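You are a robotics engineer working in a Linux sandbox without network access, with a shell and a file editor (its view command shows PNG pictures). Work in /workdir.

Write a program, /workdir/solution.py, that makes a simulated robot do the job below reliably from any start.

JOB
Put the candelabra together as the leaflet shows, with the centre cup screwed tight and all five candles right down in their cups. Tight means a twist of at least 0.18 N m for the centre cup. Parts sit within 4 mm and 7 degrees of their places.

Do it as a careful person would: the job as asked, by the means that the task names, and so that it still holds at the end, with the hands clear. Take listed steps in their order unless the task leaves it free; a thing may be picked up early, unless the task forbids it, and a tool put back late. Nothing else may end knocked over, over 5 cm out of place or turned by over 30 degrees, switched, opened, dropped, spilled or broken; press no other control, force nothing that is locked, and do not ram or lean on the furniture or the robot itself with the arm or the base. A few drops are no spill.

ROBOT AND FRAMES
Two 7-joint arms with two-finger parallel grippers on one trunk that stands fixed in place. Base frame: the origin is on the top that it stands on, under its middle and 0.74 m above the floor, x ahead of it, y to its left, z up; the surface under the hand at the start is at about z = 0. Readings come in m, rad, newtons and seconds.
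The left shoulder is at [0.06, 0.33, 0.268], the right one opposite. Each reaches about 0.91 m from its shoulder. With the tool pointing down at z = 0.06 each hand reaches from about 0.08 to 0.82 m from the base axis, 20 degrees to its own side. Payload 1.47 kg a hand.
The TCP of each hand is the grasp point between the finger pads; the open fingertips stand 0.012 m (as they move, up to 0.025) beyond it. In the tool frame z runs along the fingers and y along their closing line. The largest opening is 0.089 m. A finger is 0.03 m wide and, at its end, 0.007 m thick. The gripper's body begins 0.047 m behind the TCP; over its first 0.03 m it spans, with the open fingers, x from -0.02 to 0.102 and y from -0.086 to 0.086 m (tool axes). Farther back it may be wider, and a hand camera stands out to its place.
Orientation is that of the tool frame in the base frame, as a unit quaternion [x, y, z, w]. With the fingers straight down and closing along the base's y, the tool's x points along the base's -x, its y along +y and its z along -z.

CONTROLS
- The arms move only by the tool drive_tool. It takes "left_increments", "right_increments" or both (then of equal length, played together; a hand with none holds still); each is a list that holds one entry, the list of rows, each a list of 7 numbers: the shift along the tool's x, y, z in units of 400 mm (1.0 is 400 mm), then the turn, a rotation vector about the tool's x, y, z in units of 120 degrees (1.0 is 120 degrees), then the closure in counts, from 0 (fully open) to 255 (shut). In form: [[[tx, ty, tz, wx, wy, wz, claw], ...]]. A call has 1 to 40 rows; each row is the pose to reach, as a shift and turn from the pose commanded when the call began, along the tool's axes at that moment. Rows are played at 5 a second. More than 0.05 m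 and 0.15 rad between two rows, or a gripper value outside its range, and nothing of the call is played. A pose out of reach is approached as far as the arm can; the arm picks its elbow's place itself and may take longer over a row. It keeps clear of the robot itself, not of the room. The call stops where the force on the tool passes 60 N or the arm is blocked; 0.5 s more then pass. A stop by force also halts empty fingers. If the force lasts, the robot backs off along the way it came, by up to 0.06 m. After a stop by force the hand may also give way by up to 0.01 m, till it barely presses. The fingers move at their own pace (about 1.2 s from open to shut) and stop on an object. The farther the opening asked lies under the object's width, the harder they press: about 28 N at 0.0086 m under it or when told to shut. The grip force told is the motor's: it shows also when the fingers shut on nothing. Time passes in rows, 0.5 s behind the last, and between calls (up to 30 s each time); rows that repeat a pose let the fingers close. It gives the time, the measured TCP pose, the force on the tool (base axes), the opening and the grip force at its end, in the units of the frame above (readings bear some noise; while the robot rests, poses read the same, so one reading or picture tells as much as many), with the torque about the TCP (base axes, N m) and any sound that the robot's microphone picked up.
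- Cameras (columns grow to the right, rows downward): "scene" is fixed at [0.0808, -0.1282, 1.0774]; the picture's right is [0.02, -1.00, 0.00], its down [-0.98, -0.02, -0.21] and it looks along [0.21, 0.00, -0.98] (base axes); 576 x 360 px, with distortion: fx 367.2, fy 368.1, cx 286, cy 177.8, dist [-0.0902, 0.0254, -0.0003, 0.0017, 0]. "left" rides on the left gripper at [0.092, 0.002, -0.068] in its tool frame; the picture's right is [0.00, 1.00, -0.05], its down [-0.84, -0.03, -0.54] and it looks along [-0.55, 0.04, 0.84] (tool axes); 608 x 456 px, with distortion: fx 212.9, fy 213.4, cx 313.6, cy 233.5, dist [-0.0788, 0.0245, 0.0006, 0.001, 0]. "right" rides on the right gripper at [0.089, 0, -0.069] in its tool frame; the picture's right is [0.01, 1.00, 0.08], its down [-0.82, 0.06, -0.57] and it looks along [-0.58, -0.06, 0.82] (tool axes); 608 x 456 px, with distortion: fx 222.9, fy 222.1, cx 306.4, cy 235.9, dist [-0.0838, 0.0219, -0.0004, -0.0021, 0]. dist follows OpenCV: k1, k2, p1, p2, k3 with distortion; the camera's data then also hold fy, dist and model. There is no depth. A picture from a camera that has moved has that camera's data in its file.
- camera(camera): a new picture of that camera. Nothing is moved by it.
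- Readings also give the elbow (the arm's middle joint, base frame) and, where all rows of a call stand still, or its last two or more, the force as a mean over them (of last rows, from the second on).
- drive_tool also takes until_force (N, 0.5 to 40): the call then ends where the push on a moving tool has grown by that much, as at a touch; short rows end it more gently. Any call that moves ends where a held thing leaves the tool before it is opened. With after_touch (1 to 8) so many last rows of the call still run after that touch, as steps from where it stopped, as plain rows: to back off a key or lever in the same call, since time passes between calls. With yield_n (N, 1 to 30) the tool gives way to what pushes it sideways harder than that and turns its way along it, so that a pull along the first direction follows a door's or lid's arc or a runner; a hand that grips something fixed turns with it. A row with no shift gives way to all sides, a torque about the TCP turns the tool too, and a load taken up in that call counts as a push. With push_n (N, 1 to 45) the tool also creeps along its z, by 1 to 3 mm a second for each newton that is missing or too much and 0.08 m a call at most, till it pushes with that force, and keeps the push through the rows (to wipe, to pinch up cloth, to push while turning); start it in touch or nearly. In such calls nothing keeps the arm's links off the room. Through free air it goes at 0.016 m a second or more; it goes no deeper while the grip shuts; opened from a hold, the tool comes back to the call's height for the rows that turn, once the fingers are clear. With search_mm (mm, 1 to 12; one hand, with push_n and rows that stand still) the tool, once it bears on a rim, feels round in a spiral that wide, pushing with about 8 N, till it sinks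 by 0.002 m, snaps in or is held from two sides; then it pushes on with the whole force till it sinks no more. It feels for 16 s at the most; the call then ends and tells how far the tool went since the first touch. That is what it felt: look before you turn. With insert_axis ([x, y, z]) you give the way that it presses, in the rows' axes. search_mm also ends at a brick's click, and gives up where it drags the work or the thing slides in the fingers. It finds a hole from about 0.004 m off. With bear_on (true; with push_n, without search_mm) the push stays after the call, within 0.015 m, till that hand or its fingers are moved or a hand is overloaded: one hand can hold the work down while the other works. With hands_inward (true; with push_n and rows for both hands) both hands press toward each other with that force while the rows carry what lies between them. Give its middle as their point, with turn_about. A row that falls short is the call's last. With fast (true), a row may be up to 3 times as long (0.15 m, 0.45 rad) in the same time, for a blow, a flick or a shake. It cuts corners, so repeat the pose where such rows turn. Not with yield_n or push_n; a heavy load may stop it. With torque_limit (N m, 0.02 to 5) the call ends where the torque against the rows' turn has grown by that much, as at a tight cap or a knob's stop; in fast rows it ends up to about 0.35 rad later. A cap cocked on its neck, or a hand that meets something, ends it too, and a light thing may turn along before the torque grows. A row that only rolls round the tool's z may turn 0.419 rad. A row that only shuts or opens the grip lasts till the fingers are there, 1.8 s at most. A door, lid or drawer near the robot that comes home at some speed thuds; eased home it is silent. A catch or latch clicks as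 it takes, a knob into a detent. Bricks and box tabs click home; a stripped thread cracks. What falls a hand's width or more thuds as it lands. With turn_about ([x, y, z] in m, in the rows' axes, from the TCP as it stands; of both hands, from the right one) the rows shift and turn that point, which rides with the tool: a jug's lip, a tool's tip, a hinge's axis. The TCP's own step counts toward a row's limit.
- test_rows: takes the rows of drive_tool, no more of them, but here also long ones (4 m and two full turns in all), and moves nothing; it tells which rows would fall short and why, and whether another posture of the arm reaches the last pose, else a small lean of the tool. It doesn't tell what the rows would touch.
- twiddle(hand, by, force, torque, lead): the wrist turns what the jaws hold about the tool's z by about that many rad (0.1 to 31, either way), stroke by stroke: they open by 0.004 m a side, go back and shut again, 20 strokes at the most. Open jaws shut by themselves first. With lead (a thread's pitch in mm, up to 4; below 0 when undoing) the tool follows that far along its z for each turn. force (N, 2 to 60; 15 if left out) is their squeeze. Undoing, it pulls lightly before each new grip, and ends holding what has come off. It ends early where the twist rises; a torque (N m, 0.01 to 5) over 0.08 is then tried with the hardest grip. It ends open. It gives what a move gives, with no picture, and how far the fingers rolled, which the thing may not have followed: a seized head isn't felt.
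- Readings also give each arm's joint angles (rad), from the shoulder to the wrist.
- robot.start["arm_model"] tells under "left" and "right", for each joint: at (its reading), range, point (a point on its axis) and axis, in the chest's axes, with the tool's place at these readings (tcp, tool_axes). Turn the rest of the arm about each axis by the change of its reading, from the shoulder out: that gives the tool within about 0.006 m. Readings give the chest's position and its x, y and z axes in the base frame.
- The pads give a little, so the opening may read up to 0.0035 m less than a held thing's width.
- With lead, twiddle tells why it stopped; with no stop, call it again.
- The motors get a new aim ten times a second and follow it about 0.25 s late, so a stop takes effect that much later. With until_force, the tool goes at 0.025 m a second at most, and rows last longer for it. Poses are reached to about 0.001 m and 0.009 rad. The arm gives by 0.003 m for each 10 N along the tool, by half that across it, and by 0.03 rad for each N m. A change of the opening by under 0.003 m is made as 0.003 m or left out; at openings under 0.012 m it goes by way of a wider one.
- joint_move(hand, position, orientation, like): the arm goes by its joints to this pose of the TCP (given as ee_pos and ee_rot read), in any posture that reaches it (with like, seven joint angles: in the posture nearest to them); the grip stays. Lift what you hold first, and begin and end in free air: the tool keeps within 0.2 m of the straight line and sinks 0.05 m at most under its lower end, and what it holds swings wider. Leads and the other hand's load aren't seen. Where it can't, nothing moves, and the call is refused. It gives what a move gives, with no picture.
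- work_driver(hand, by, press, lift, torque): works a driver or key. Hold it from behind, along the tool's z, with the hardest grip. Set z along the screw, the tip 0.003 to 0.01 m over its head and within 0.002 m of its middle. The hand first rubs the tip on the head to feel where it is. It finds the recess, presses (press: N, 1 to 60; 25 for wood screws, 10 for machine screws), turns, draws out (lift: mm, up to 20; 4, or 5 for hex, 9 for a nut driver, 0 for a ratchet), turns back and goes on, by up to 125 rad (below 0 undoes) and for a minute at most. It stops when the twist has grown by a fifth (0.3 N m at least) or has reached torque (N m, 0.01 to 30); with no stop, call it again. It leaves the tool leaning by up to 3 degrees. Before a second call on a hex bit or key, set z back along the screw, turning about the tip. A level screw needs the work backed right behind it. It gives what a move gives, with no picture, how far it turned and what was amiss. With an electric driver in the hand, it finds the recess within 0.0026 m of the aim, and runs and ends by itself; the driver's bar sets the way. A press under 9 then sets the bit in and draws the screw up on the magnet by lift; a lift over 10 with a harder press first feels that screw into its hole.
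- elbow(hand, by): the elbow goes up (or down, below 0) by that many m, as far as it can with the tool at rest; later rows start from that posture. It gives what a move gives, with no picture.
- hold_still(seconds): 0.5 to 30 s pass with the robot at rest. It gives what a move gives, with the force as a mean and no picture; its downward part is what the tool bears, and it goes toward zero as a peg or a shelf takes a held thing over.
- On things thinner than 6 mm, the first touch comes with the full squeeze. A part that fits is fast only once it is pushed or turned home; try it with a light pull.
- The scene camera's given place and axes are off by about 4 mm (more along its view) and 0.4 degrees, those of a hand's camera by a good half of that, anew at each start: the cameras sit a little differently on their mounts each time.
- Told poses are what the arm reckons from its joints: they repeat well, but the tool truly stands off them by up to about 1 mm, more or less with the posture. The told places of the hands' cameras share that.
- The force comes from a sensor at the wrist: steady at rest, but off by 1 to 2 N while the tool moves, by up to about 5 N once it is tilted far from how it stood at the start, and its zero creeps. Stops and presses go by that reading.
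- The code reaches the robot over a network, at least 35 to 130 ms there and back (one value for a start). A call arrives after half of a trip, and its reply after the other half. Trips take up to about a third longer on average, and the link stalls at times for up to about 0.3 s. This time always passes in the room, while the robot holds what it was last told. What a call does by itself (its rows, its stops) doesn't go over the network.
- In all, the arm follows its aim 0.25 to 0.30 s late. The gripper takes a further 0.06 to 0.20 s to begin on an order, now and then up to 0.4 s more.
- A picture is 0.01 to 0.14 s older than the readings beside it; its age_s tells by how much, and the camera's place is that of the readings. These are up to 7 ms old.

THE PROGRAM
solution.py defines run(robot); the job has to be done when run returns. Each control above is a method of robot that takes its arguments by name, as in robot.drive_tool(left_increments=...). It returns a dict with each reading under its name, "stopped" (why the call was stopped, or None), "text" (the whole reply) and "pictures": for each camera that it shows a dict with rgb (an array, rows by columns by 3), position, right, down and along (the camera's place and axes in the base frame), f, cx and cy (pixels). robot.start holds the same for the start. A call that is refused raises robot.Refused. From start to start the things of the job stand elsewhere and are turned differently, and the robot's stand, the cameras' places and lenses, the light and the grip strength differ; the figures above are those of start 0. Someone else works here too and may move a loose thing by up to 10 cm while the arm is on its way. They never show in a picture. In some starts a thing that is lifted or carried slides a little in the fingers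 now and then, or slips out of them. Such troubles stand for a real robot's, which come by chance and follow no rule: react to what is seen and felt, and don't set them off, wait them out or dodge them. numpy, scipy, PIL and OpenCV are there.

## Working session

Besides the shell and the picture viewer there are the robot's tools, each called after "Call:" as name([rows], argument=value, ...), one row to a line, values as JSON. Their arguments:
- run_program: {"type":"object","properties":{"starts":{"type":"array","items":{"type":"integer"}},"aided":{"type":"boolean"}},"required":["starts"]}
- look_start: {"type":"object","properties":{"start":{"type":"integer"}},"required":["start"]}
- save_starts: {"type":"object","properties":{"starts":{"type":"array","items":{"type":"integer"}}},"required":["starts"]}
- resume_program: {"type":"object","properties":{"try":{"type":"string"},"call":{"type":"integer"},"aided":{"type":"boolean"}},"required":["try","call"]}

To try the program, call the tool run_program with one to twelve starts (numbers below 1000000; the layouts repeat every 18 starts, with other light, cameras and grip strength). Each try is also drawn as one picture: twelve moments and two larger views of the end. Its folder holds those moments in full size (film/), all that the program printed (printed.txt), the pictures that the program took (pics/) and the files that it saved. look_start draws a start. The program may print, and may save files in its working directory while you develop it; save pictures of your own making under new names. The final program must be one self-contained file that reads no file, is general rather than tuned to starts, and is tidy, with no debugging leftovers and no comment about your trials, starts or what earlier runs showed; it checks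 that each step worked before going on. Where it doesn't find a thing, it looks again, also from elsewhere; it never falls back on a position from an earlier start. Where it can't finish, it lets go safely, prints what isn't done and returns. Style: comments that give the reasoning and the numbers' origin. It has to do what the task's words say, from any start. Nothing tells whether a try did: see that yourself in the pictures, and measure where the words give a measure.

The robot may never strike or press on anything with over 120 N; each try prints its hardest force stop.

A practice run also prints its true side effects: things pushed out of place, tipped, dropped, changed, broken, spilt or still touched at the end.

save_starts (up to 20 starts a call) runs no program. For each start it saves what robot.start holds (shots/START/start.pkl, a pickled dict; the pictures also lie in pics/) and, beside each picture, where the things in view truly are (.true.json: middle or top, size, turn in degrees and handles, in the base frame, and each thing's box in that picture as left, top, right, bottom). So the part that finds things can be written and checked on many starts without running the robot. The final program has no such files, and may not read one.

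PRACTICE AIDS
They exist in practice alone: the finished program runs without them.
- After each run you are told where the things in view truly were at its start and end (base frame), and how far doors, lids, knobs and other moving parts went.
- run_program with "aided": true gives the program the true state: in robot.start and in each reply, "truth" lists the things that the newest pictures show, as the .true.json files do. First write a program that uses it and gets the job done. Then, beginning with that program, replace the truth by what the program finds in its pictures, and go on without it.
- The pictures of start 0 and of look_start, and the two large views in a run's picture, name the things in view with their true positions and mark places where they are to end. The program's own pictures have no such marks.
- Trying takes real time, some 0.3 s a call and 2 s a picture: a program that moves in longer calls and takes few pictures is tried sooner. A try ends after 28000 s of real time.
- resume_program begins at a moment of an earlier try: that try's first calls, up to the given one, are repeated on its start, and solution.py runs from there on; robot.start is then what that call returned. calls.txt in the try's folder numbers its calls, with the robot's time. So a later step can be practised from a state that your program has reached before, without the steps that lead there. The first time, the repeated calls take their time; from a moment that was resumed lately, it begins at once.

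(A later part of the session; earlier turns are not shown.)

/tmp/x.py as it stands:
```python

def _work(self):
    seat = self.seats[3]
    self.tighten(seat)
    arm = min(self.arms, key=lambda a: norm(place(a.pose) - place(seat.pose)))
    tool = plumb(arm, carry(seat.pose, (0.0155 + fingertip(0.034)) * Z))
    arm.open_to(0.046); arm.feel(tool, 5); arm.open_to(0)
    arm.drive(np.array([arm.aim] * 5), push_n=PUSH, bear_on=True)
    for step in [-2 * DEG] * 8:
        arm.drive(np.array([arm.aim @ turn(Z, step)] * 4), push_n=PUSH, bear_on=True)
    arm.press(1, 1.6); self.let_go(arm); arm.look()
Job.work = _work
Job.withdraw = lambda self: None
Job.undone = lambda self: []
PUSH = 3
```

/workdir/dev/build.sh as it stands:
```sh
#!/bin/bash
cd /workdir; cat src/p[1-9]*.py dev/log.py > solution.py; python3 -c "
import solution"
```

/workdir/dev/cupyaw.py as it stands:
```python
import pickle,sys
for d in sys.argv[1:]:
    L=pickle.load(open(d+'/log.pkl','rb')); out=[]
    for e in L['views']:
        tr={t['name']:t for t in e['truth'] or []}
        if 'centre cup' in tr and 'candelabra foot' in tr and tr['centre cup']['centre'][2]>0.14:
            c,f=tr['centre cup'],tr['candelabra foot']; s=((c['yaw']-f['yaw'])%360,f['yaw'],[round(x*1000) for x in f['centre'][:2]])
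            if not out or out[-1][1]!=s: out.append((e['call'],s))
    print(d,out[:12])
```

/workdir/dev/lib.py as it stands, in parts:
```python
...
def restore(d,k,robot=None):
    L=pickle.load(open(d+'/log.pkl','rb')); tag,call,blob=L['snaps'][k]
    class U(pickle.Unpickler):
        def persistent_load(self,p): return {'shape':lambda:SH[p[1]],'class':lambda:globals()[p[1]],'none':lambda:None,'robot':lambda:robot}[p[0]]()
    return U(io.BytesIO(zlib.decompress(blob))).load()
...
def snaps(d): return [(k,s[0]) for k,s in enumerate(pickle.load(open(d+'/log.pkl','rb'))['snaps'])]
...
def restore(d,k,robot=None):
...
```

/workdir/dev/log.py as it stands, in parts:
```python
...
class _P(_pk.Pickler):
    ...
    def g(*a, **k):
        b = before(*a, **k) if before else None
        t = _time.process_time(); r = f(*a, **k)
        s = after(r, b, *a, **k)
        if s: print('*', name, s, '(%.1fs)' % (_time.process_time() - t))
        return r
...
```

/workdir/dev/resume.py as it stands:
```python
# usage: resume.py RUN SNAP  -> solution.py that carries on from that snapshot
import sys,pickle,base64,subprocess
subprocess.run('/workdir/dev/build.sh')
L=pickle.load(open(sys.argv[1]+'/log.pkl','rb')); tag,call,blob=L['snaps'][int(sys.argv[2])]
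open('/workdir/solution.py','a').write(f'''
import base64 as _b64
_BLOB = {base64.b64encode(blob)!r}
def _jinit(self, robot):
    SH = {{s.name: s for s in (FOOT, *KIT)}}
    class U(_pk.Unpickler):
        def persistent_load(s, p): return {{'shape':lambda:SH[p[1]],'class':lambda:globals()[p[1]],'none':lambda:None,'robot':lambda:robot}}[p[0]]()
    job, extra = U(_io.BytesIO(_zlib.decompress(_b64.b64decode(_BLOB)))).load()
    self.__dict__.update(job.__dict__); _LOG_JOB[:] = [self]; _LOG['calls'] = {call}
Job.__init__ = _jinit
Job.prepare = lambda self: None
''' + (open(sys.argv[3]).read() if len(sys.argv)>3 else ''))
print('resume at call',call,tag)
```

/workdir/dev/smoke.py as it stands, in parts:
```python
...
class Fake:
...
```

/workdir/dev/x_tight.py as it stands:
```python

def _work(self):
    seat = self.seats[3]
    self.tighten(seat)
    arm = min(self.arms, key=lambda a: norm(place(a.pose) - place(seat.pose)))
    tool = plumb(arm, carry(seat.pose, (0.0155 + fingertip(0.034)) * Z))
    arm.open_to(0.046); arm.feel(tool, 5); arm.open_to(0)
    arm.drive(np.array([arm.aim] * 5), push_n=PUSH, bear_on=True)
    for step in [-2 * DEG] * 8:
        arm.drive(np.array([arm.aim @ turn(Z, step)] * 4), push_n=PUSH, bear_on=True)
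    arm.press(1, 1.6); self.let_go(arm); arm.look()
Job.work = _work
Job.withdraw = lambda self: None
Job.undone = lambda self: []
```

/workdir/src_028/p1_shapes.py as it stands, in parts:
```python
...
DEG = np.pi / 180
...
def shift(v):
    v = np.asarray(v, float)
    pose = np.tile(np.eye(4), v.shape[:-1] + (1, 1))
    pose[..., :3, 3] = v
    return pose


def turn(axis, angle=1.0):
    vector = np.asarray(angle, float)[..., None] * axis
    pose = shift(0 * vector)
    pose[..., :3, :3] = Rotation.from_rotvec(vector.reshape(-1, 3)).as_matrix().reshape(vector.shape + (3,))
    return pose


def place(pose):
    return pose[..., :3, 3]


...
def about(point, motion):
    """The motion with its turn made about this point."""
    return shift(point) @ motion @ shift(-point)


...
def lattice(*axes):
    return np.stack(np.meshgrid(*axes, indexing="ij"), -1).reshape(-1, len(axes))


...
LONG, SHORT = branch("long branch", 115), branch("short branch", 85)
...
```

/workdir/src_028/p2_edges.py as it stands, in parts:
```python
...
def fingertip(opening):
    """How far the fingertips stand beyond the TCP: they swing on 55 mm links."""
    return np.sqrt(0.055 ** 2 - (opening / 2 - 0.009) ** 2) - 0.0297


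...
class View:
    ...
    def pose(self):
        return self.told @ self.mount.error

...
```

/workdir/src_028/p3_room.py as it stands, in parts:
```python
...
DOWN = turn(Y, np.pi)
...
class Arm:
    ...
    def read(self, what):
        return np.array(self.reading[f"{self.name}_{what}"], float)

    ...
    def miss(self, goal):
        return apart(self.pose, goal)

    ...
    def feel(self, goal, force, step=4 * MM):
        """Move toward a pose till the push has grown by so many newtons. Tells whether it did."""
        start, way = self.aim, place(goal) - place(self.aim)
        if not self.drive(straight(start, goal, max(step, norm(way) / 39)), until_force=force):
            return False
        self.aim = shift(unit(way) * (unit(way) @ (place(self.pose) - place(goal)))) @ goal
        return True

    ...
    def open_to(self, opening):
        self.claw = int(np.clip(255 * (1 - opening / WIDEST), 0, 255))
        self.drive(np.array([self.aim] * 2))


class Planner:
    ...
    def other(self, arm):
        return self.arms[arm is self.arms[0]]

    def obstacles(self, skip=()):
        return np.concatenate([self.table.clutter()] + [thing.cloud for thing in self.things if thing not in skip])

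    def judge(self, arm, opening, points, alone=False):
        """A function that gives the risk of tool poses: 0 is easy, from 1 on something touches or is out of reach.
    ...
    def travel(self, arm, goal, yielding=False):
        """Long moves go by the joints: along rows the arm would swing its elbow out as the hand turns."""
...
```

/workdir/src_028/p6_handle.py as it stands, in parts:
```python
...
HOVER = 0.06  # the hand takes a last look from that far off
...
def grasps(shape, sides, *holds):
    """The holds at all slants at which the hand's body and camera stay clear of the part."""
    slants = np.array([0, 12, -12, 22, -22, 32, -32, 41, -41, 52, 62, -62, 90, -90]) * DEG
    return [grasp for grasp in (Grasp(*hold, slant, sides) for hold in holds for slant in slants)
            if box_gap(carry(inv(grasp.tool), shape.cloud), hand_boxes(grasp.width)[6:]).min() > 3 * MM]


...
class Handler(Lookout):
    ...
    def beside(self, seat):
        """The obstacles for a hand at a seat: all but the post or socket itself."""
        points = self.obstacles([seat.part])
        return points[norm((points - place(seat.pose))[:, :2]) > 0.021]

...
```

```bash
cd /workdir && sed -E 's/ q \[.*\] t .*//; s/<_?work//' runs/030_start100/printed.txt | cut -c1-200 | head -42 | tr -s ' '; python3 dev/cupyaw.py runs/030_start100; (cat dev/x_tight.py; echo "PUSH = 26") > /tmp/x.py; python3 dev/resume.py runs/028_start111 11 /tmp/x.py
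```

```text
* ==== tighten centre cup after call 271 [snap 0]
 [272] open_to<tighten r [368.3 194.5 268.7] e [-0.1 0.3 -0.5] yaw -121.1 lean 0.3 F [-0.3 0.4 0.3] M [-0.04 -0.06 -0.02] op 45.9
 [273] travel<tighten r [368.7 193.9 246.7] e [ 0.3 -0.3 0.5] yaw -93.0 lean 0.2 F [-0.4 0.3 0.4] M [-0.04 -0.06 0. ] op 45.9
 [274] feel<tighten r [368.5 194.4 185.6] e [ 0.1 0.2 -0.6] yaw -93.0 lean 0.2 F [-0.3 0.3 0.3] M [-0.04 -0.04 -0.01] op 45.9
 [275] open_to<tighten r [368. 194.2 186.5] e [-0.4 0. 0.3] yaw -93.0 lean 0.3 F [-2.7 -0.1 1.1] M [-0.07 -0.02 0. ] op 34.0
 [276] tighten r [368. 194.2 186.5] e [-0.4 0. 0.3] yaw -93.0 lean 0.1 F [-4.2 -4.2 9.2] M [-0.17 0.09 0.02] op 34.0
 [277] tighten r [368.1 194.5 186. ] e [-0.3 0.3 -0.2] yaw -93.0 lean 0.2 F [-5.5 -6.1 12.8] M [-0.18 0.07 0. ] op 34.0
 [278] tighten r [368.1 195.1 184.4] e [-0.3 0.9 -1.8] yaw -95.8 lean 0.2 F [-3.8 -2.4 9.6] M [-0.09 -0.02 0. ] op 34.0
 [279] tighten r [368.2 195.2 184. ] e [-0.2 1. -2.2] yaw -98.8 lean 0.0 F [-1.3 1.6 3. ] M [-0.02 -0.06 0.11] op 33.7
 [280] tighten r [368.2 194.9 184. ] e [-0.2 0.7 -2.2] yaw -101.4 lean 0.2 F [-1.2 1.5 3.1] M [-0.03 -0.02 0.13] op 33.7
 [281] tighten r [368.1 194.6 184. ] e [-0.3 0.4 -2.2] yaw -104.8 lean 0.1 F [-2.9 -0.9 4.2] M [-0.04 -0.04 0.11] op 33.7
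 [282] tighten r [368.2 194.7 183.9] e [-0.2 0.5 -2.3] yaw -107.7 lean 0.0 F [-2.1 -0.1 4.2] M [-0.1 -0.05 0.2 ] op 33.7
 [283] tighten r [368.2 194.5 184. ] e [-0.2 0.3 -2.2] yaw -110.6 lean 0.1 F [-2.4 -1.2 5.7] M [-0.05 -0.04 0.18] op 33.7
 [284] tighten r [368.3 194.8 183.9] e [-0.1 0.6 -2.3] yaw -113.5 lean 0.3 F [-2.2 -1. 6.7] M [-0.08 -0.1 0.23] op 33.7
 [285] tighten r [368.3 194.9 183.8] e [-0.1 0.7 -2.4] yaw -116.4 lean 0.5 F [-2.6 -0.4 9. ] M [-0.06 -0.03 0.24] op 33.7
 [286] tighten r [368.4 195. 183.4] e [-0. 0.8 -2.8] yaw -119.3 lean 0.3 F [-2.7 -0.2 9.2] M [-0.12 -0.08 0.26] op 33.7
 [287] tighten r [368.5 195.1 182.5] e [ 0.1 0.9 -3.7] yaw -122.4 lean 0.5 F [-2.2 -0.1 8.7] M [-0.1 -0.1 0.18] op 34.0
 [288] tighten r [368.4 194.9 182.2] e [0. 0. 0.] yaw -125.5 lean 0.2 F [-0.3 2.1 3.5] M [0.03 0. 0.19] op 33.7
 [289] tighten r [367.8 194.4 182.4] e [-0.6 -0.5 0.2] yaw -128.8 lean 0.3 F [-1.3 1.1 3.7] M [0.06 0. 0.1 ] op 33.7
 [290] tighten r [368. 194.6 182.3] e [-0.4 -0.3 0.1] yaw -131.8 lean 0.4 F [-1.9 1.3 6.5] M [-0.08 -0.1 0.15] op 33.7
 [291] tighten r [368.1 194.8 182. ] e [-0.3 -0.1 -0.2] yaw -134.5 lean 0.3 F [-1.8 0.7 7.4] M [-0.03 -0.02 0.22] op 33.7
 [292] press<tighten r [368.2 194.5 182. ] e [-0.2 -0.4 -0.2] yaw -134.8 lean 0.2 F [0. 3.8 0.4] M [ 0.01 -0.13 0.08] op 33.7
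 [293] open_to<let_go<tighten r [368.5 194.3 181.7] e [ 0.3 -0.2 -0.3] yaw -134.8 lean 0.2 F [-0.3 0.4 0.3] M [-0.05 -0.05 -0.01] op 54.4
 [294] move<let_go<tighten r [368. 193.6 251.1] e [-0. -1. -0.9] yaw -134.8 lean 0.2 F [-0.3 0.3 0.4] M [-0.03 -0.04 0. ] op 54.4
 [295] look 0 right
* track foot 0.63 err [ 0.4 -0.8 0.9] yaw 1.0 tilt 0.0/0 (0.1s)
 [296] open_to r [368. 193.6 250.9] e [-0. -1. -1.1] yaw -134.8 lean 0.2 F [-0.3 0.5 0.5] M [-0.05 -0.06 0. ] op 46.2
 [297] feel r [368.9 194.1 184.8] e [ 0.5 -0.1 -1.4] yaw -134.8 lean 0.4 F [-0.4 0.3 0.4] M [-0.02 -0.06 0. ] op 46.2
 [298] open_to r [368.7 194.4 185.7] e [ 0.3 0.2 -0.5] yaw -134.8 lean 0.3 F [-1. 1.8 0.6] M [ 0.05 0.01 -0.02] op 33.7
 [299] r [368.7 194.3 185.7] e [ 0.3 0.1 -0.5] yaw -134.8 lean 0.3 F [-0.5 2.8 3. ] M [ 0.01 -0.02 -0.01] op 33.7
 [300] r [368.5 194.1 185.7] e [ 0.1 -0.1 -0.5] yaw -133.6 lean 0.4 F [-1. 2.3 3.3] M [ 0.04 -0.03 -0.19] op 33.7
 [301] r [368.5 194.1 185.7] e [ 0.1 -0.1 -0.5] yaw -131.3 lean 0.4 F [-1.8 1. 3.1] M [-0.03 -0.04 -0.24] op 33.7
 [302] r [368.5 194. 185.7] e [ 0.1 -0.2 -0.5] yaw -129.6 lean 0.5 F [-1.7 0.7 2.9] M [ 0.02 -0.02 -0.22] op 33.7
 [303] r [368.5 194. 185.7] e [ 0.1 -0.2 -0.5] yaw -127.3 lean 0.5 F [-1.4 0.9 2.9] M [-0.06 -0.05 -0.21] op 33.7
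 [304] r [368.5 194. 185.7] e [ 0.1 -0.2 -0.5] yaw -125.2 lean 0.4 F [-1.1 0.6 3. ] M [-0.05 -0.05 -0.19] op 33.7
 [305] r [368.5 194. 185.7] e [ 0.1 -0.2 -0.5] yaw -123.2 lean 0.5 F [-1.3 0.5 3.1] M [-0.04 -0.05 -0.17] op 33.7
 [306] r [368.5 194. 185.7] e [ 0.1 -0.2 -0.5] yaw -121.4 lean 0.4 F [-1.4 0.5 3. ] M [ 0. -0.05 -0.15] op 33.7
 [307] r [368.6 194. 185.7] e [ 0.2 -0.2 -0.5] yaw -119.1 lean 0.4 F [-1.7 1. 3.2] M [-0.05 -0.04 -0.14] op 33.7
 [308] press r [368.5 194. 185.7] e [ 0.1 -0.2 -0.5] yaw -119.0 lean 0.4 F [-0.9 0.8 0.4] M [-0.03 -0.03 -0.09] op 33.7
 [309] open_to<let_go r [368.6 194. 185.7] e [0.1 0. 0. ] yaw -119.0 lean 0.4 F [-0.4 0.4 0.2] M [-0.05 -0.05 0. ] op 53.7
 [310] move<let_go r [369.2 193.9 255.6] e [ 0.4 0.2 -0.1] yaw -119.0 lean 0.4 F [-0.2 0.2 0.4] M [ 0. -0.04 -0.01] op 53.7
 [311] look 1 right
runs/030_start100 [(295, (80.0, -114.0, [368, 195])), (311, (92.0, -113.0, [368, 194]))]
resume at call 283 tighten
```

Call:
resume_program(try="028_start111", call=283, aided=true)

```text
start 111: the program ran to its end; ended at 842 s after 68 calls; force stops 0; side effects: none; picture: runs/031_start111/film.png
truly, at the start (base frame, m): long branch middle [0.458, -0.06, 0.02], turned -103.0 degrees; spacer bead middle [0.384, -0.415, 0.01], turned -106.0 degrees; short branch middle [0.513, -0.501, 0.02], turned -3.0 degrees; drip pan middle [0.176, -0.284, 0.004], turned 102.0 degrees; drip pan middle [0.161, -0.067, 0.004], turned -29.0 degrees; drip pan middle [0.227, -0.104, 0.004], turned -137.0 degrees; drip pan middle [0.368, 0.081, 0.004], turned -125.0 degrees; red candle middle [0.23, -0.471, 0.053], turned 113.0 degrees; red candle middle [0.212, -0.528, 0.053], turned 134.0 degrees; red candle middle [0.193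, -0.585, 0.053], turned 4.0 degrees; red candle middle [0.278, -0.518, 0.053], turned 59.0 degrees; red candle middle [0.26, -0.575, 0.053], turned 133.0 degrees; centre cup middle [0.268, -0.398, 0.022], turned -101.0 degrees; leaflet middle [0.608, -0.018, 0.131], turned -96.0 degrees; candle holder block middle [0.24, -0.537, 0.011], turned -108.0 degrees; candelabra foot middle [0.334, -0.261, 0.08], turned -151.0 degrees
truly, at the end (base frame, m): long branch middle [0.337, -0.262, 0.115], turned 2.0 degrees; spacer bead middle [0.337, -0.262, 0.121], turned 33.0 degrees; short branch middle [0.337, -0.262, 0.153], turned -88.0 degrees; drip pan middle [0.299, -0.043, 0.004], turned -61.0 degrees; drip pan middle [0.161, -0.067, 0.004], turned -29.0 degrees; drip pan middle [0.227, -0.104, 0.004], turned -137.0 degrees; drip pan middle [0.368, 0.081, 0.004], turned -125.0 degrees; red candle middle [0.23, -0.471, 0.053], turned 113.0 degrees; red candle middle [0.212, -0.528, 0.053], turned 134.0 degrees; red candle middle [0.193, -0.585, 0.053], turned 4.0 degrees; red candle middle [0.278, -0.518, 0.053], turned 59.0 degrees; red candle middle [0.26, -0.575, 0.053], turned 133.0 degrees; centre cup middle [0.337, -0.262, 0.171], turned 49.0 degrees; candelabra foot middle [0.337, -0.262, 0.08], turned -177.0 degrees; candle holder block middle [0.24, -0.537, 0.011], turned -108.0 degrees; leaflet middle [0.608, -0.018, 0.131], turned -96.0 degrees
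                                                                                                                                                                                                                                                                                                                                                                                                                                                                                                                                                                                                                                                                                                                                                                                                                                                                                                                                                                                                                                                                                                                                                                                                                                                                                                                                                                                                                                                                                                                                                                                                                                                                                                                                                                                                                                                                                                                                                                                                                                                                                                                                                                                                                                                                                                                                                                                                                                                                                                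                                                                          
cpu 8 calls 351 views 11
```

```bash
cd /workdir && sed -E 's/ q \[.*\] t .*//; s/<_?work//' runs/031_start111/printed.txt | grep -v -E "travel<|open_to<look| look " | cut -c1-200 | head -50 | tr -s ' '; python3 dev/cupyaw.py runs/031_start111 runs/028_start111
```

```text
* ==== tighten centre cup after call 283 [snap 0]
 [284] open_to<tighten r [ 336.6 -261.9 270.5] e [-0.1 -0.1 0.2] yaw 156.7 lean 0.7 F [0.2 0.8 0.1] M [-0.11 0.05 -0.02] op 46.0
 [286] feel<tighten r [ 336.4 -263.1 188.5] e [-0.5 0.1 0.5] yaw 137.4 lean 0.3 F [0.3 0.6 0.4] M [-0.09 0.06 -0.02] op 46.0
 [287] open_to<tighten r [ 336.5 -263. 188.7] e [-0.4 0.2 0.7] yaw 137.4 lean 0.2 F [0.9 1.1 0.8] M [-0.08 0.03 -0.03] op 33.6
 [288] tighten r [ 337.6 -262.6 188.6] e [0.7 0.6 0.6] yaw 137.4 lean 0.3 F [-1.8 0.1 10.2] M [-0.13 0.19 -0.01] op 33.6
 [289] tighten r [ 338. -262.5 188.6] e [1.1 0.7 0.6] yaw 137.4 lean 0.3 F [-3.3 0.5 15.9] M [-0.19 0.3 -0.02] op 33.6
 [290] tighten r [ 339.6 -262.4 188.6] e [2.7 0.8 0.6] yaw 134.6 lean 0.2 F [-2.9 1.2 18.9] M [-0.24 0.22 0.08] op 33.6
 [291] tighten r [ 339.9 -262.4 188.6] e [3. 0.8 0.6] yaw 131.6 lean 0.5 F [-1.3 -0.3 19.9] M [-0.27 0.27 0.15] op 33.6
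 [292] tighten r [ 340.4 -262.3 188.6] e [3.5 0.9 0.6] yaw 128.6 lean 0.5 F [-2.4 -0.5 22.2] M [-0.18 0.32 0.14] op 33.6
 [293] tighten r [ 341.5 -261.7 188.3] e [0. 0. 0.] yaw 125.5 lean 1.2 F [-2.2 -0.4 24.5] M [-0.05 0.06 0.13] op 33.6
 [294] tighten r [ 341.9 -261.5 188.2] e [ 0.4 0.2 -0.1] yaw 122.9 lean 1.3 F [-1.3 2.4 23.9] M [-0.02 0.01 0.19] op 33.6
 [295] tighten r [ 342.4 -262. 187.9] e [ 0.9 -0.3 -0.4] yaw 119.9 lean 1.3 F [-0.2 -1.8 25.7] M [-0.09 0.01 0.16] op 33.6
 [296] tighten r [ 342.2 -261.8 187.7] e [ 0.7 -0.1 -0.6] yaw 117.1 lean 1.4 F [ 0. 0.6 25. ] M [-0.05 -0.09 0.21] op 33.6
 [297] tighten r [ 342.1 -262. 187.1] e [ 0.6 -0.3 -1.2] yaw 113.6 lean 0.9 F [-2.4 -0.1 26.6] M [-0.13 0.2 0.16] op 33.6
 [298] tighten r [ 341.7 -261.5 186.9] e [ 0.2 0.2 -1.4] yaw 111.0 lean 1.0 F [ 0. 2.8 22. ] M [-0.1 0.09 0.19] op 33.6
 [299] tighten r [ 341.9 -262.1 186.8] e [ 0.4 -0.4 -1.5] yaw 107.8 lean 1.1 F [-0.6 -0.3 22.6] M [-0.13 0.1 0.23] op 33.6
 [300] tighten r [ 342.3 -262. 186.8] e [ 0.8 -0.3 -1.5] yaw 105.0 lean 1.1 F [ 1.4 -0.6 23.5] M [-0.12 0.13 0.21] op 33.6
 [301] tighten r [ 342.2 -262. 186.8] e [ 0.7 -0.3 -1.5] yaw 102.0 lean 1.1 F [-0.3 -0.4 25.8] M [-0.12 0.17 0.2 ] op 33.6
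 [302] tighten r [ 342.3 -261.1 186.8] e [ 0.8 0.6 -1.5] yaw 98.9 lean 1.2 F [ 0.2 0.6 25.4] M [-0.13 0.12 0.28] op 33.6
 [303] tighten r [ 342.9 -261.7 186.8] e [ 1.4 0. -1.5] yaw 95.9 lean 1.1 F [-0.6 1.3 27.5] M [-0.09 0.17 0.21] op 33.6
 [304] press<tighten r [ 336.6 -262.7 186.9] e [0. 0. 0.] yaw 95.4 lean 0.8 F [ 1.4 -0.1 0.6] M [-0.04 -0.29 -0.05] op 33.6
 [305] open_to<let_go<tighten r [ 336.8 -262.7 186.9] e [0.2 0. 0. ] yaw 95.4 lean 0.2 F [0.7 0.6 0.3] M [-0.1 0.12 -0.02] op 53.6
 [306] move<let_go<tighten r [ 336.1 -263. 256. ] e [ 0.5 -0.1 -0.9] yaw 95.4 lean 0.1 F [0.4 0.6 0.2] M [-0.09 0.06 -0.02] op 53.6
* track foot 0.19 err [-0.5 -1.3 -0.3] yaw 26.1 tilt 0.0/0 (0.1s)
* track foot 0.19 err [-0.3 -0.8 -0.3] yaw 26.1 tilt 0.0/0 (0.3s)
* candidates foot [0.38, 0.13] (0.3s)
* find foot err [-0.5 -0.7 -0.3] yaw -1.0 tilt 0.0/0 (0.6s)
* track foot 0.56 err [-0.9 -1.1 -0.3] yaw -1.9 tilt 0.0/0 (1.9s)
* track foot 0.58 err [-0.8 -1.1 -0.3] yaw -1.9 tilt 0.0/0 (0.4s)
 [336] open_to r [ 306.6 -318.2 334.3] e [-0.2 0.2 0.6] yaw 59.9 lean 0.2 F [0.2 0.5 0.4] M [-0.09 0.04 -0.02] op 46.8
 [337] feel r [ 336. -262.8 187.7] e [-0.2 0.3 -0.3] yaw 60.4 lean 0.1 F [0.5 0.6 0.1] M [-0.1 0.1 -0.02] op 46.8
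 [338] open_to r [ 336. -263. 188.2] e [-0.2 0.1 0.2] yaw 60.4 lean 0.1 F [0.5 0.4 0.5] M [-0.06 0.06 -0.04] op 33.6
 [339] r [ 340.5 -261.8 188.1] e [0. 0. 0.] yaw 60.4 lean 0.8 F [-3.3 -1. 25.5] M [-0.05 0.31 -0.02] op 33.6
 [340] r [ 341.7 -261.7 187.5] e [ 1.2 0.1 -0.6] yaw 62.0 lean 1.0 F [-2.3 -0.6 25.9] M [-0.03 0.23 -0.17] op 33.6
 [341] r [ 341.9 -261.3 187. ] e [ 1.4 0.5 -1.1] yaw 63.9 lean 1.2 F [ 0.9 1. 24.7] M [-0.04 0.11 -0.26] op 33.6
 [342] r [ 341.9 -261.7 186.7] e [ 1.4 0.1 -1.4] yaw 65.7 lean 1.3 F [-0.7 0.9 27.4] M [-0.06 0.14 -0.26] op 33.6
 [343] r [ 342. -261.6 186.7] e [ 1.5 0.2 -1.4] yaw 67.6 lean 1.2 F [-0.9 0.5 27.2] M [ 0. 0.11 -0.23] op 33.6
 [344] r [ 342. -261.6 186.7] e [ 1.5 0.2 -1.4] yaw 69.8 lean 1.1 F [ 0.4 0.6 25.2] M [-0.01 0.1 -0.22] op 33.6
 [345] r [ 342. -261.7 186.5] e [ 1.5 0.1 -1.6] yaw 72.0 lean 1.2 F [-0.5 0.9 27.2] M [-0.08 0.04 -0.18] op 33.6
 [346] r [ 342. -261.6 186.5] e [ 1.5 0.2 -1.6] yaw 73.7 lean 1.3 F [ 0.6 0.9 24.9] M [-0.01 0.07 -0.17] op 33.6
 [347] r [ 342. -261.7 186.5] e [ 1.5 0.1 -1.6] yaw 75.9 lean 1.2 F [ 0.6 1.1 24.9] M [-0.04 0.09 -0.15] op 33.6
 [348] press r [ 336.2 -262.7 186.6] e [0. 0. 0.] yaw 76.0 lean 0.7 F [ 1.2 -0.4 0.6] M [-0.24 -0.4 -0.04] op 33.6
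 [349] open_to<let_go r [ 336.2 -262.7 186.4] e [ 0. 0. -0.2] yaw 76.1 lean 0.2 F [0.4 0.7 0.3] M [-0.12 0.08 -0.02] op 53.6
 [350] move<let_go r [ 336.2 -263.2 256.5] e [ 0.9 -0.7 -0.1] yaw 76.1 lean 0.3 F [0.5 0.6 0.4] M [-0.11 0.08 -0.03] op 53.6
The candelabra is put together.
 
cpu 8 calls 351 views 11
runs/031_start111 [(307, (215.0, -179.0, [337, -262])), (351, (226.0, -177.0, [337, -262]))]
runs/028_start111 [(271, (235.0, -151.0, [336, -262])), (283, (227.0, -151.0, [337, -262])), (300, (219.0, -166.0, [337, -262])), (323, (217.0, 172.0, [337, -263])), (478, (218.0, 172.0, [337, -264])), (498, (218.0, 172.0, [337, -265])), (532, (217.0, 172.0, [338, -265])), (602, (217.0, 173.0, [339, -266])), (680, (217.0, 173.0, [340, -266]))]
```

```bash
cd /workdir && for d in runs/027_start* runs/028_start*; do echo -n "${d#runs/} "; grep -E "\] tighten<" $d/printed.txt | sed -n 2p | sed -E 's/.*work //; s/ q \[.*//' | tr -s ' '; done
```

```text
027_start12 l [407.7 146.5 186. ] e [ 0.7 -0.6 -0.2] yaw 117.2 lean 0.3 F [-5.3 1.3 14.6] M [0.08 0.26 0.16] op 34.0
027_start14 r [ 374.6 -291.8 179.9] e [-0.5 0.2 0.3] yaw -153.9 lean 0.0 F [-8. 0.2 13.9] M [-0.01 0.06 0.14] op 34.0
027_start18 l [ 370.3 -184.1 188. ] e [-0.2 -1.3 -0.8] yaw 95.9 lean 0.3 F [-3.9 5. 12.3] M [0.01 0.1 0.04] op 34.0
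027_start21 l [ 334.8 -261.3 188.9] e [ 0.4 -0.2 0.2] yaw 125.1 lean 0.3 F [-2. 5.5 13.7] M [ 0.19 -0.01 0.1 ] op 34.0
027_start3 r [ 335.1 -263. 188.5] e [1.4 0.1 0.3] yaw -56.1 lean 0.3 F [-5.6 -2.1 15.5] M [-0.08 0.09 0.15] op 34.1
027_start32 r [ 368.7 -259. 178.4] e [ 0.6 0.2 -0.7] yaw -150.5 lean 0.3 F [-6.6 -0.3 12.9] M [-0.02 0.14 0.1 ] op 33.7
027_start34 l [ 339.6 -154.3 182.5] e [ 0.2 -0. 0.7] yaw 59.6 lean 0.3 F [-5.6 7.5 14.8] M [0.21 0.08 0.12] op 33.6
027_start35 l [445.7 130.3 181.3] e [-0.5 -0.2 0.2] yaw 101.8 lean 0.1 F [-9.5 3. 14.2] M [0.07 0.2 0.15] op 33.5
027_start36 l [ 369.6 -183.6 189.3] e [ 0.5 -0.2 0.2] yaw 96.9 lean 0.3 F [-4.2 6.5 14.6] M [0.18 0.21 0.16] op 33.5
027_start39 l [ 333.9 -260.9 187. ] e [-0.3 0. -1.2] yaw 37.4 lean 0.2 F [-3.3 7.1 13. ] M [0.16 0.09 0.1 ] op 33.6
027_start6 r [393.5 85.4 180.9] e [-0.1 0.7 -0.2] yaw 170.2 lean 0.1 F [-4.6 -5.9 13.2] M [-0.15 0.09 0.19] op 33.6
027_start7 r [298.9 183.1 184.8] e [0.6 0. 0.4] yaw -150.9 lean 0.2 F [-2.8 -7.8 14.3] M [-0.32 -0.01 0.2 ] op 34.0
028_start100 r [368.5 195.3 184.7] e [ 0.1 1.1 -1.5] yaw -105.7 lean 0.2 F [-3.4 -3.3 12.2] M [-0.11 0.05 0.07] op 33.7
028_start101 r [335. 95.3 186.1] e [ 0.1 0.6 -1.1] yaw -96.0 lean 0.3 F [-4. -4.5 12.8] M [-0.14 0.11 0.02] op 33.6
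028_start103 l [403.7 166.2 185.9] e [-0.9 -0.3 0. ] yaw -68.2 lean 0.3 F [-9. 1.9 13.2] M [-0.06 0.17 0.14] op 34.0
028_start104 r [ 374.9 -256.4 180.3] e [2.4 1. 0.1] yaw 119.4 lean 0.3 F [-2.9 -1.8 15.2] M [-0.07 0.34 0.12] op 33.8
028_start105 l [375.5 104.5 180.8] e [0.2 0.2 0.2] yaw 65.3 lean 0.1 F [-8. 4.8 14.2] M [0.09 0.12 0.15] op 34.1
028_start109 r [321.3 109.9 179.9] e [-0. 0.4 0. ] yaw -167.0 lean 0.3 F [-4.1 -7.5 13.6] M [-0.35 0.01 0.12] op 33.9
028_start110 l [412.1 166.6 185.7] e [ 0.4 -0.2 0.2] yaw 111.6 lean 0.3 F [-7.8 2.7 14.2] M [0.04 0.19 0.09] op 33.9
028_start111 r [ 338.6 -262.3 188.3] e [1.7 0.9 0.3] yaw 124.8 lean 0.4 F [-0.6 -1.1 13.5] M [-0.21 0.26 0.14] op 34.0
028_start112 l [439.8 131.1 187.9] e [ 1.6 -0.8 -0.4] yaw -178.9 lean 0.4 F [-3.1 1.7 13.5] M [-0.02 -0.01 0.17] op 33.7
028_start113 l [325. 71.1 183.5] e [-0.1 -0.1 0.3] yaw 94.9 lean 0.2 F [-6.6 5.3 14.8] M [0.13 0.16 0.11] op 33.5
028_start116 r [ 386.4 -155.4 184.2] e [-0. 0.2 0.1] yaw 139.8 lean 0.2 F [-6.9 -5. 14.6] M [0.01 0.22 0.13] op 34.0
028_start117 r [354.8 123.2 183. ] e [ 0.8 1.3 -0.6] yaw 158.0 lean 0.2 F [-1.6 -3.3 13.4] M [-0.27 0.24 0.14] op 33.6
```

```bash
cd /workdir && cat dev/lib.py | head -60; cat dev/smoke2.py
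```

```text
import sys,glob,pickle,time,os
sys.path.insert(0,'/workdir/dev')
from util import load,sheet,grid
for f in sorted(glob.glob('/workdir/src/p*.py')): exec(compile(open(f).read(),f,'exec'))
np.set_printoptions(suppress=True,precision=2,linewidth=200)
BY={'long branch':LONG,'short branch':SHORT,'spacer bead':BEAD,'drip pan':PAN,'red candle':CANDLE,'centre cup':CUP,'candelabra foot':FOOT}
def view_of(f,mounts):
    p,d=load(f); c=d['cam']; s=d['state']; m=mounts.setdefault(c,Mount())
    if c=='scene': v=View(p,m)
    else:
        T=shift(s[c+'_ee_pos']); T[:3,:3]=Rotation.from_quat(s[c+'_ee_rot']).as_matrix()
        v=View(p,m,T,s[c+'_opening'])
    v.truth=d['reply'].get('truth'); v.cam=c; return v
def truth_things(tr):
    out=[]
    for t in tr:
        if t['name'] in BY:
            s=BY[t['name']]; out.append(Thing(s,shift([*t['centre'][:2],t['foot_top_z'][0]])@turn(Z,t['yaw']*DEG)))
    return out
def overlay(v,group,others=(),size=600,pad=1.25,dots=True,gain=1.0):
    pts,tg=v.outline(group,others)
    if len(pts)==0: return np.zeros((size,size,3),np.uint8)
    uv=v.project(pts); c=(uv.min(0)+uv.max(0))/2; k=size/(pad*np.ptp(uv,axis=0).max()+4)
    M=np.array([[k,0,size/2-k*c[0]],[0,k,size/2-k*c[1]]])
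    im=cv2.warpAffine(v.rgb,M,(size,size),flags=cv2.INTER_CUBIC)
    im=(255*(im/255.)**(0.75)).astype(np.uint8)
    if dots:
        for q in (uv-c)*k+size/2: cv2.circle(im,(int(q[0]*16),int(q[1]*16)),20,(0,255,255),-1,cv2.LINE_AA,4)
    return im
class FakeRobot:
    def __init__(s,start): s.start=start
    def camera(s,camera): return s.start
def start_of(i): return pickle.load(open(f'/workdir/shots/{i}/start.pkl','rb'))
SH={s.name:s for s in BY.values()}
def run_views(d,shared=True):
    L=pickle.load(open(d+'/log.pkl','rb')); fs=[f for f in sorted(glob.glob(d+'/pics/*.png'),key=lambda f:int(os.path.basename(f).split('_')[0])) if '/000_' not in f and 'scene' not in f]
    fs=fs[-len(L['views']):]
    assert len(fs)==len(L['views']),(len(fs),len(L['views']))
    M={'left':Mount(),'right':Mount()}; V=[]
    for k,(f,e) in enumerate(zip(fs,L['views'])):
        m=M[e['cam']]
        if not shared: m=Mount(); m.error=e['mount']
        v=View(dict(e['pic'],rgb=cv2.imread(f)[:,:,::-1]),m,e['tool'],e['opening']); v.truth=e['truth']; v.cam=e['cam']; v.entry=e; v.index=k; V.append(v)
    return V,M,L
RUNS=[f'/workdir/runs/013_start{i}' for i in range(18,27)]+[f'/workdir/runs/014_start{i}' for i in range(27,36)]
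def all_truth(V):
    out=[]
    for v in V:
        for t in v.truth or []:
            if not any(t['name']==o['name'] and norm(np.array(t['centre'])-o['centre'])<0.005 for o in out): out.append(t)
    return out
def true_level(tr): return [t['foot_top_z'][0] for t in tr if t['name']=='candelabra foot'][0]

import io,zlib
def restore(d,k,robot=None):
    L=pickle.load(open(d+'/log.pkl','rb')); tag,call,blob=L['snaps'][k]
    class U(pickle.Unpickler):
        def persistent_load(self,p): return {'shape':lambda:SH[p[1]],'class':lambda:globals()[p[1]],'none':lambda:None,'robot':lambda:robot}[p[0]]()
    return U(io.BytesIO(zlib.decompress(blob))).load()
def put(arm,pose,q=None):
__name__='x'
exec(open('dev/smoke.py').read())
d=sys.argv[1]; V,M,L=run_views(d,False); r=Fake(); job,seat=restore(d,int(sys.argv[2]),r); stub(job,r,V[0])
Trouble.__init__=lambda s,*a:print('TROUBLE',*a)
_m=Arm.move
def move(a,*g):
    if len(g)>1: print('   SIDESTEP',place(g[1])-place(g[0]))
    _m(a,*g)
Arm.move=move
job.sight_held=lambda *a:True
_p=job.plan
def plan(seat,aside):
    m=_p(seat,aside); print(seat.part.shape.name,say(m) if m.arm else None); return m
job.plan=plan
job.work(); job.withdraw(); print(job.undone(),r.calls)
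```

```bash
cd /workdir && sed -n 60,90p dev/lib.py; cat dev/smoke.py
```

```text
def put(arm,pose,q=None):
    q=arm.solve(pose[None])[0][0] if q is None else q
    arm.reading=dict(arm.reading); arm.reading[arm.name+'_ee_pos']=place(pose); arm.reading[arm.name+'_ee_rot']=Rotation.from_matrix(pose[:3,:3]).as_quat(); arm.reading[arm.name+'_joint angles']=q; arm.aim=pose
    if arm.held: arm.held.pose=pose@arm.grip
def map_image(job,k=4):
    H=job.table.heights.reshape(len(job.table.xs),-1)
    ins=(job.table.inset(job.table.cells)>0).reshape(H.shape)
    im=cv2.applyColorMap((H/0.28*255).astype(np.uint8),cv2.COLORMAP_JET); im[~ins]//=3
    im=cv2.resize(im[::-1,::-1],None,fx=k,fy=k,interpolation=0)
    px=lambda p:(int((job.table.ys[-1]-p[1])/0.01*k+k/2),int((job.table.xs[-1]-p[0])/0.01*k+k/2))
    for t in job.things:
        for p in t.cloud: cv2.circle(im,px(p),1,{'red':(0,0,255),'gold':(0,200,255),'silver':(200,200,200)}[t.shape.colour],-1)
    for a in job.arms:
        for b in a.balls(a.read('joint angles')[None])[0]: cv2.circle(im,px(b),int(b[3]*100*k),(255,255,255),1)
    return im
SL=[0, 12, -12, 22, -22, 32, -32, 41, -41, 52, 62, -62, 90, -90]
def tilt(p): return np.arccos(p[2,2].clip(-1,1))/DEG
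def say(r,shape):
    i=(GRASPS[shape]+BY_SOCKET.get(shape,[])).index(r.grasp)
    return '%s hold %d slant %d cost %.2f from %s/%.0f to %s/%.0f %s'%(r.arm.name,i//14,SL[i%14],r.cost,place(r.start),tilt(r.start),place(r.goal) if r.goal is not None else '',tilt(r.goal) if r.goal is not None else 0,r.kind or '')
def snaps(d): return [(k,s[0]) for k,s in enumerate(pickle.load(open(d+'/log.pkl','rb'))['snaps'])]
_restore=restore
def restore(d,k,robot=None):
    job,x=_restore(d,k,robot)
    t=job.table
    if not hasattr(t,'shoulders'):
        t.shoulders=np.array([a.shoulder for a in job.arms]); t.bases=(t.shoulders+spun(.11*X,Z,8)).reshape(-1,3)
        bare = ndimage.binary_opening((t.heights == 0).reshape(len(t.xs), -1), np.ones((4, 4)))
        t.edges=ConvexHull(np.vstack([t.cells[bare.ravel()], t.bases])[:, :2]).equations
    for a in job.arms:
        if not hasattr(a,'tried'): a.tried=[]
# runs the job from a snapshot against a kinematic stand-in, with the vision stubbed
exec(open('/workdir/dev/lib.py').read())
class Fake:
    class Refused(Exception): pass
    def out(s,arm,pose,stop=None,q=None):
        a=copy.copy(arm); a.held=None; put(a,pose,q); r=a.reading; r['stopped']=stop; s.calls+=1
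        r[arm.name+'_opening']=max(WIDEST*(1-arm.claw/255),s.width); r[arm.name+'_moment']=[0,0,0.3*(arm.claw==255)]; return r
    def arm(s,n): return s.job.arms[n=='right']
    def joint_move(s,hand,position,orientation,like): return s.out(s.arm(hand),shift(position)@turn(Rotation.from_quat(orientation).as_rotvec()),q=np.array(like))
    def twiddle(s,hand,**k): return s.out(s.arm(hand),s.arm(hand).aim,'x')
    def drive_tool(s,**k):
        n='left' if 'left_increments' in k else 'right'; rows=np.array(k[n+'_increments'][0]); assert len(rows)<=40,len(rows)
        P=shift(rows[:,:3]*.4)@turn(rows[:,3:6]*120*DEG); D=inv(np.concatenate([[np.eye(4)],P[:-1]]))@P
        assert norm(place(D)).max()<.05 and norm(rotvec(D)).max()<.15
        return s.out(s.arm(n),s.arm(n).aim@P[-1])
def stub(job,r,v):
    r.job=job; r.width=0; r.calls=0; Arm.look=lambda a:copy.copy(v)
    globals()['track']=lambda *a,**k:1; globals()['refine']=lambda *a,**k:None
    job.sight_held=lambda *a:True; job.sight_stand=lambda *a:True; job.table.carve=lambda v:None; job.prepare=lambda:None
    def take(t,m): r.width=m.grasp.width; Job.take(job,t,m)
    def gauge(seat,views):
        seat.part.pose=seat.pose
        if seat.part not in job.built: job.built.append(seat.part)
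    def find_again(t):
        return rested(PAN,shift(place(t.pose)),job.table.level) if t.shape is PAN and 70<tilt(t.pose)<80 else t.pose
    job.take=take; job.gauge=gauge; job.find_again=find_again
if __name__=='__main__':
    d=sys.argv[1]; V,M,L=run_views(d,False); r=Fake(); job,seat=restore(d,int(sys.argv[2]),r); stub(job,r,V[0])
    Trouble.__init__=lambda s,*a:print('TROUBLE',*a)
    _p=job.plan
    def plan(seat,aside):
        m=_p(seat,aside); print(seat.part.shape.name,say(m) if m.arm else None); return m
    job.plan=plan
    job.work(); job.withdraw(); print(job.undone(),r.calls)
```

```bash
cd /workdir && cat > dev/t_brace.py <<'EOF'
__name__='x'
exec(open('dev/smoke.py').read())
BR={s:grasps(s, 1, *((shift(x * X) @ turn(Z, roll * DEG), 0.028, fl) for x, roll in lattice((-a, a), np.arange(0,360,30)))) for s,a,fl in ((LONG,.115,.022),(SHORT,.085,.029))}
print([len(b) for b in BR.values()])
for d in sys.argv[1:]:
    k=[i for i,t in snaps(d) if t=='tighten'][0]
    out=[]
    for extra in (0,-35):
      for ai in (0,1):
        r=Fake(); job,seat=restore(d,k,r); r.job=job; r.width=0; r.calls=0
        m=about(place(job.foot.pose),turn(Z,extra*DEG))
        for t in job.built: t.pose=m@t.pose
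        arm=job.arms[ai]; points=job.beside(seat)
        tools = seat.pose @ turn(Z, np.array([110, -70]) * DEG) @ shift((0.0155 + fingertip(0.034)) * Z) @ DOWN
        risk = job.judge(arm, 0.046, points, alone=True)
        c=(risk(tools) + risk(tools @ turn(Z, 42 * DEG)) + 0.1 * arm.miss(tools)); tool=tools[c.argmin()]
        try:
            arm.open_to(0.046); job.travel(arm, shift(HOVER * Z) @ tool); arm.feel(tool,5)
        except NoWay: out.append('%s  noway               '%arm.name[0]); continue
        h=job.other(arm); s='%s %.1f:'%(arm.name[0],c.min())
        branch=job.seats[0].part
        tools=np.array([branch.pose@g.tool for g in BR[LONG]])
        risk=job.judge(h,0.048,job.obstacles([branch]))
        costs=np.maximum(risk(tools),risk(tools@shift(-HOVER*Z))); h.open_to(0.048); ok=None
        for n,i in enumerate(np.argsort(costs)[:min(5,(costs<1).sum())]):
            try: job.travel(h,tools[i]@shift(-HOVER*Z),yielding=True); ok=n; break
            except NoWay: pass
        i=costs.argmin()
        out.append(s+' %.2f sl%3.0f ok %-4s'%(costs[i],BR[LONG][i].slant/DEG,ok))
    print(d[9:].ljust(9),place(job.foot.pose)[:2],' | '.join(out),flush=True)
EOF
timeout 560 python3 dev/t_brace.py runs/028_start*
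```

```text
[322, 320]
start100  [0.37 0.19] l 0.6: 0.01 sl 41 ok 0    | r 0.0: 0.00 sl 90 ok 0    | l 0.6: 0.00 sl 32 ok 0    | r 0.0: 0.02 sl 62 ok 0   
start101  [0.33 0.09] l 0.3: 0.17 sl 32 ok 0    | r 0.0: 0.00 sl 90 ok 0    | l 0.3: 0.00 sl 41 ok 0    | r 0.0: 0.27 sl 62 ok 0   
start103  [0.4  0.17] l 0.1: 0.00 sl 32 ok 0    | r 0.0: 0.00 sl 41 ok 0    | l 0.1: 0.00 sl 32 ok 0    | r 0.0: 0.00 sl 90 ok 0   
start104  [ 0.37 -0.26] l 0.1: 0.10 sl 90 ok 0    | r 0.9: 0.00 sl 62 ok 0    | l 0.1: 0.00 sl 90 ok 0    | r 0.9: 0.19 sl 32 ok 3   
start105  [0.38 0.1 ] l 0.1: 0.00 sl 41 ok 0    | r 0.1: 0.03 sl 90 ok 0    | l 0.1: 0.00 sl 32 ok 0    | r 0.1: 0.00 sl 62 ok 0   
start109  [0.32 0.11] l 0.6: 0.00 sl 62 ok 0    | r 0.0: 0.06 sl 41 ok 0    | l 0.6: 0.00 sl 90 ok 0    | r 0.0: 0.02 sl 41 ok 0   
start110  [0.41 0.17] l 0.0: 0.00 sl 32 ok 0    | r 0.1: 0.00 sl 90 ok 0    | l 0.0: 0.01 sl 41 ok 0    | r 0.1: 0.00 sl 90 ok 0   
start111  [ 0.34 -0.26] l 0.1: 0.36 sl 62 ok 0    | r 1.6: 0.01 sl 41 ok 0    | l 0.1: 0.00 sl 90 ok 0    | r 1.6: 0.17 sl 62 ok 0   
start112  [0.44 0.13] l 0.1: 0.00 sl 32 ok 0    | r 0.0: 0.00 sl 41 ok 0    | l 0.1: 0.01 sl 62 ok 0    | r 0.0: 0.00 sl 62 ok 0   
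start113  [0.33 0.07] l 0.2: 0.01 sl 41 ok 0    | r 0.1: 0.00 sl 62 ok 0    | l 0.2: 0.00 sl 41 ok 0    | r 0.1: 0.00 sl 90 ok 0   
start116  [ 0.39 -0.16] l 0.1: 0.16 sl 62 ok 0    | r 0.2: 0.00 sl 41 ok 0    | l 0.1: 0.00 sl 62 ok 0    | r 0.2: 0.00 sl 32 ok 0   
start117  [0.35 0.12] l 0.3: 0.02 sl 90 ok 0    | r 0.0: 0.00 sl 41 ok 0    | l 0.3: 0.10 sl 90 ok 0    | r 0.0: 0.00 sl 32 ok 0   
```

```bash
cd /workdir && grep -h -E "refused a move|held up" -B1 runs/028_start*/printed.txt runs/027_start*/printed.txt | sed -E 's/ q \[.*\] t / t /' | cut -c1-330 | tr -s ' ' | head -40
```

```text
 [339] look 78 right
 TROUBLE the right arm refused a move: it found no way there; nothing moved [snap 13]
--
 [442] move<pick<advance r [132.9 174.9 134.9] e [0. 0. 0.] yaw 157.5 lean 12.0 F [-1. 0.5 0.3] M [-0.07 -0.17 0. ] op 20.7 t 1033.9 
 TROUBLE the right hand was held up [snap 21]
--
 [443] feel<free_hands<recover r [132.8 174.8 134.6] e [0. 0. 0.] yaw 157.6 lean 12.0 F [-1. 0.5 0.4] M [-0.06 -0.16 -0.01] op 20.7 t 1034.8 
 TROUBLE the right arm refused a move: it found no way there; nothing moved [snap 23]
 TROUBLE the right arm refused a move: it found no way there; nothing moved [snap 24]
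 TROUBLE the right arm refused a move: it found no way there; nothing moved [snap 25]
 TROUBLE the right arm refused a move: it found no way there; nothing moved [snap 26]
--
 [487] move<pick<advance r [127.6 178.6 112.9] e [0. 0. 0.] yaw 138.4 lean 12.2 F [-1.1 0.4 0.4] M [-0.05 -0.17 -0.03] op 20.7 t 1123.5 
 TROUBLE the right hand was held up [snap 28]
--
 [551] travel<set_down<relocate r [ 93. 138. 230.] e [ 0.7 -0.1 0. ] yaw 0.1 lean 52.0 F [-1.2 1. -0.1] M [-0.06 -0.1 0.08] op 20.7 t 1265.4 
 TROUBLE the right arm refused a move: it found no way there; nothing moved [snap 32]
--
 [461] travel<set_down<relocate r [110.7 5.7 169.4] e [-0.3 -0.1 -0.6] yaw -0.0 lean 52.0 F [-0.3 -0.1 -0.4] M [0.03 0. 0. ] op 20.9 t 1083.7 
 TROUBLE the right arm refused a move: it found no way there; nothing moved [snap 22]
--
 [407] travel<sight_seat<insert l [ 220. -165.6 189.8] e [-0.4 -0.5 -0.1] yaw 107.8 lean 0.1 F [-0.1 -0.2 -0.4] M [ 0.03 -0.01 0.01] op 54.4 t 952.0 
 TROUBLE the left arm refused a move: it found no way there; nothing moved [snap 20]
--
 [551] move<let_go<set_down r [347.5 8.7 103.3] e [0. 0. 0.] yaw -134.7 lean 69.5 F [-0.6 1. 0.1] M [-0.06 -0.03 0.12] op 41.3 t 1259.3 
 TROUBLE the right hand was held up [snap 29]
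--
 [292] travel<take<pick r [427.6 209.9 229.6] e [-0.3 -0. -0.4] yaw -152.0 lean 0.6 F [ 0.4 -0.4 -0.4] M [0.04 0.08 0.01] op 75.9 t 692.5 
 TROUBLE the right arm refused a move: it found no way there; nothing moved [snap 10]
--
 [488] travel<sight_seat<insert l [ 299.4 -315.1 238.9] e [-0.1 -0.2 -0.4] yaw -141.4 lean 11.9 F [ 0.7 -0.2 0.1] M [ 0.06 0.1 -0.02] op 55.6 t 1152.0 
 TROUBLE the left arm refused a move: it found no way there; nothing moved [snap 23]
--
 [296] travel<sight_seat<insert l [ 255.1 -211. 290. ] e [-0.1 0. -0. ] yaw -1.0 lean 0.3 F [ 0. 0.4 -0.5] M [-0.06 -0.01 0. ] op 55.6 t 728.1 {'head pan, tilt': [-0.195, 1.025]}
 TROUBLE the left arm refused a move: it found no way there; nothing moved [snap 14]
--
 [399] look 92 left
 TROUBLE the right arm refused a move: it found no way there; nothing moved [snap 20]
 TROUBLE the right arm refused a move: it found no way there; nothing moved [snap 21]
 TROUBLE the right arm refused a move: it found no way there; nothing moved [snap 22]
```

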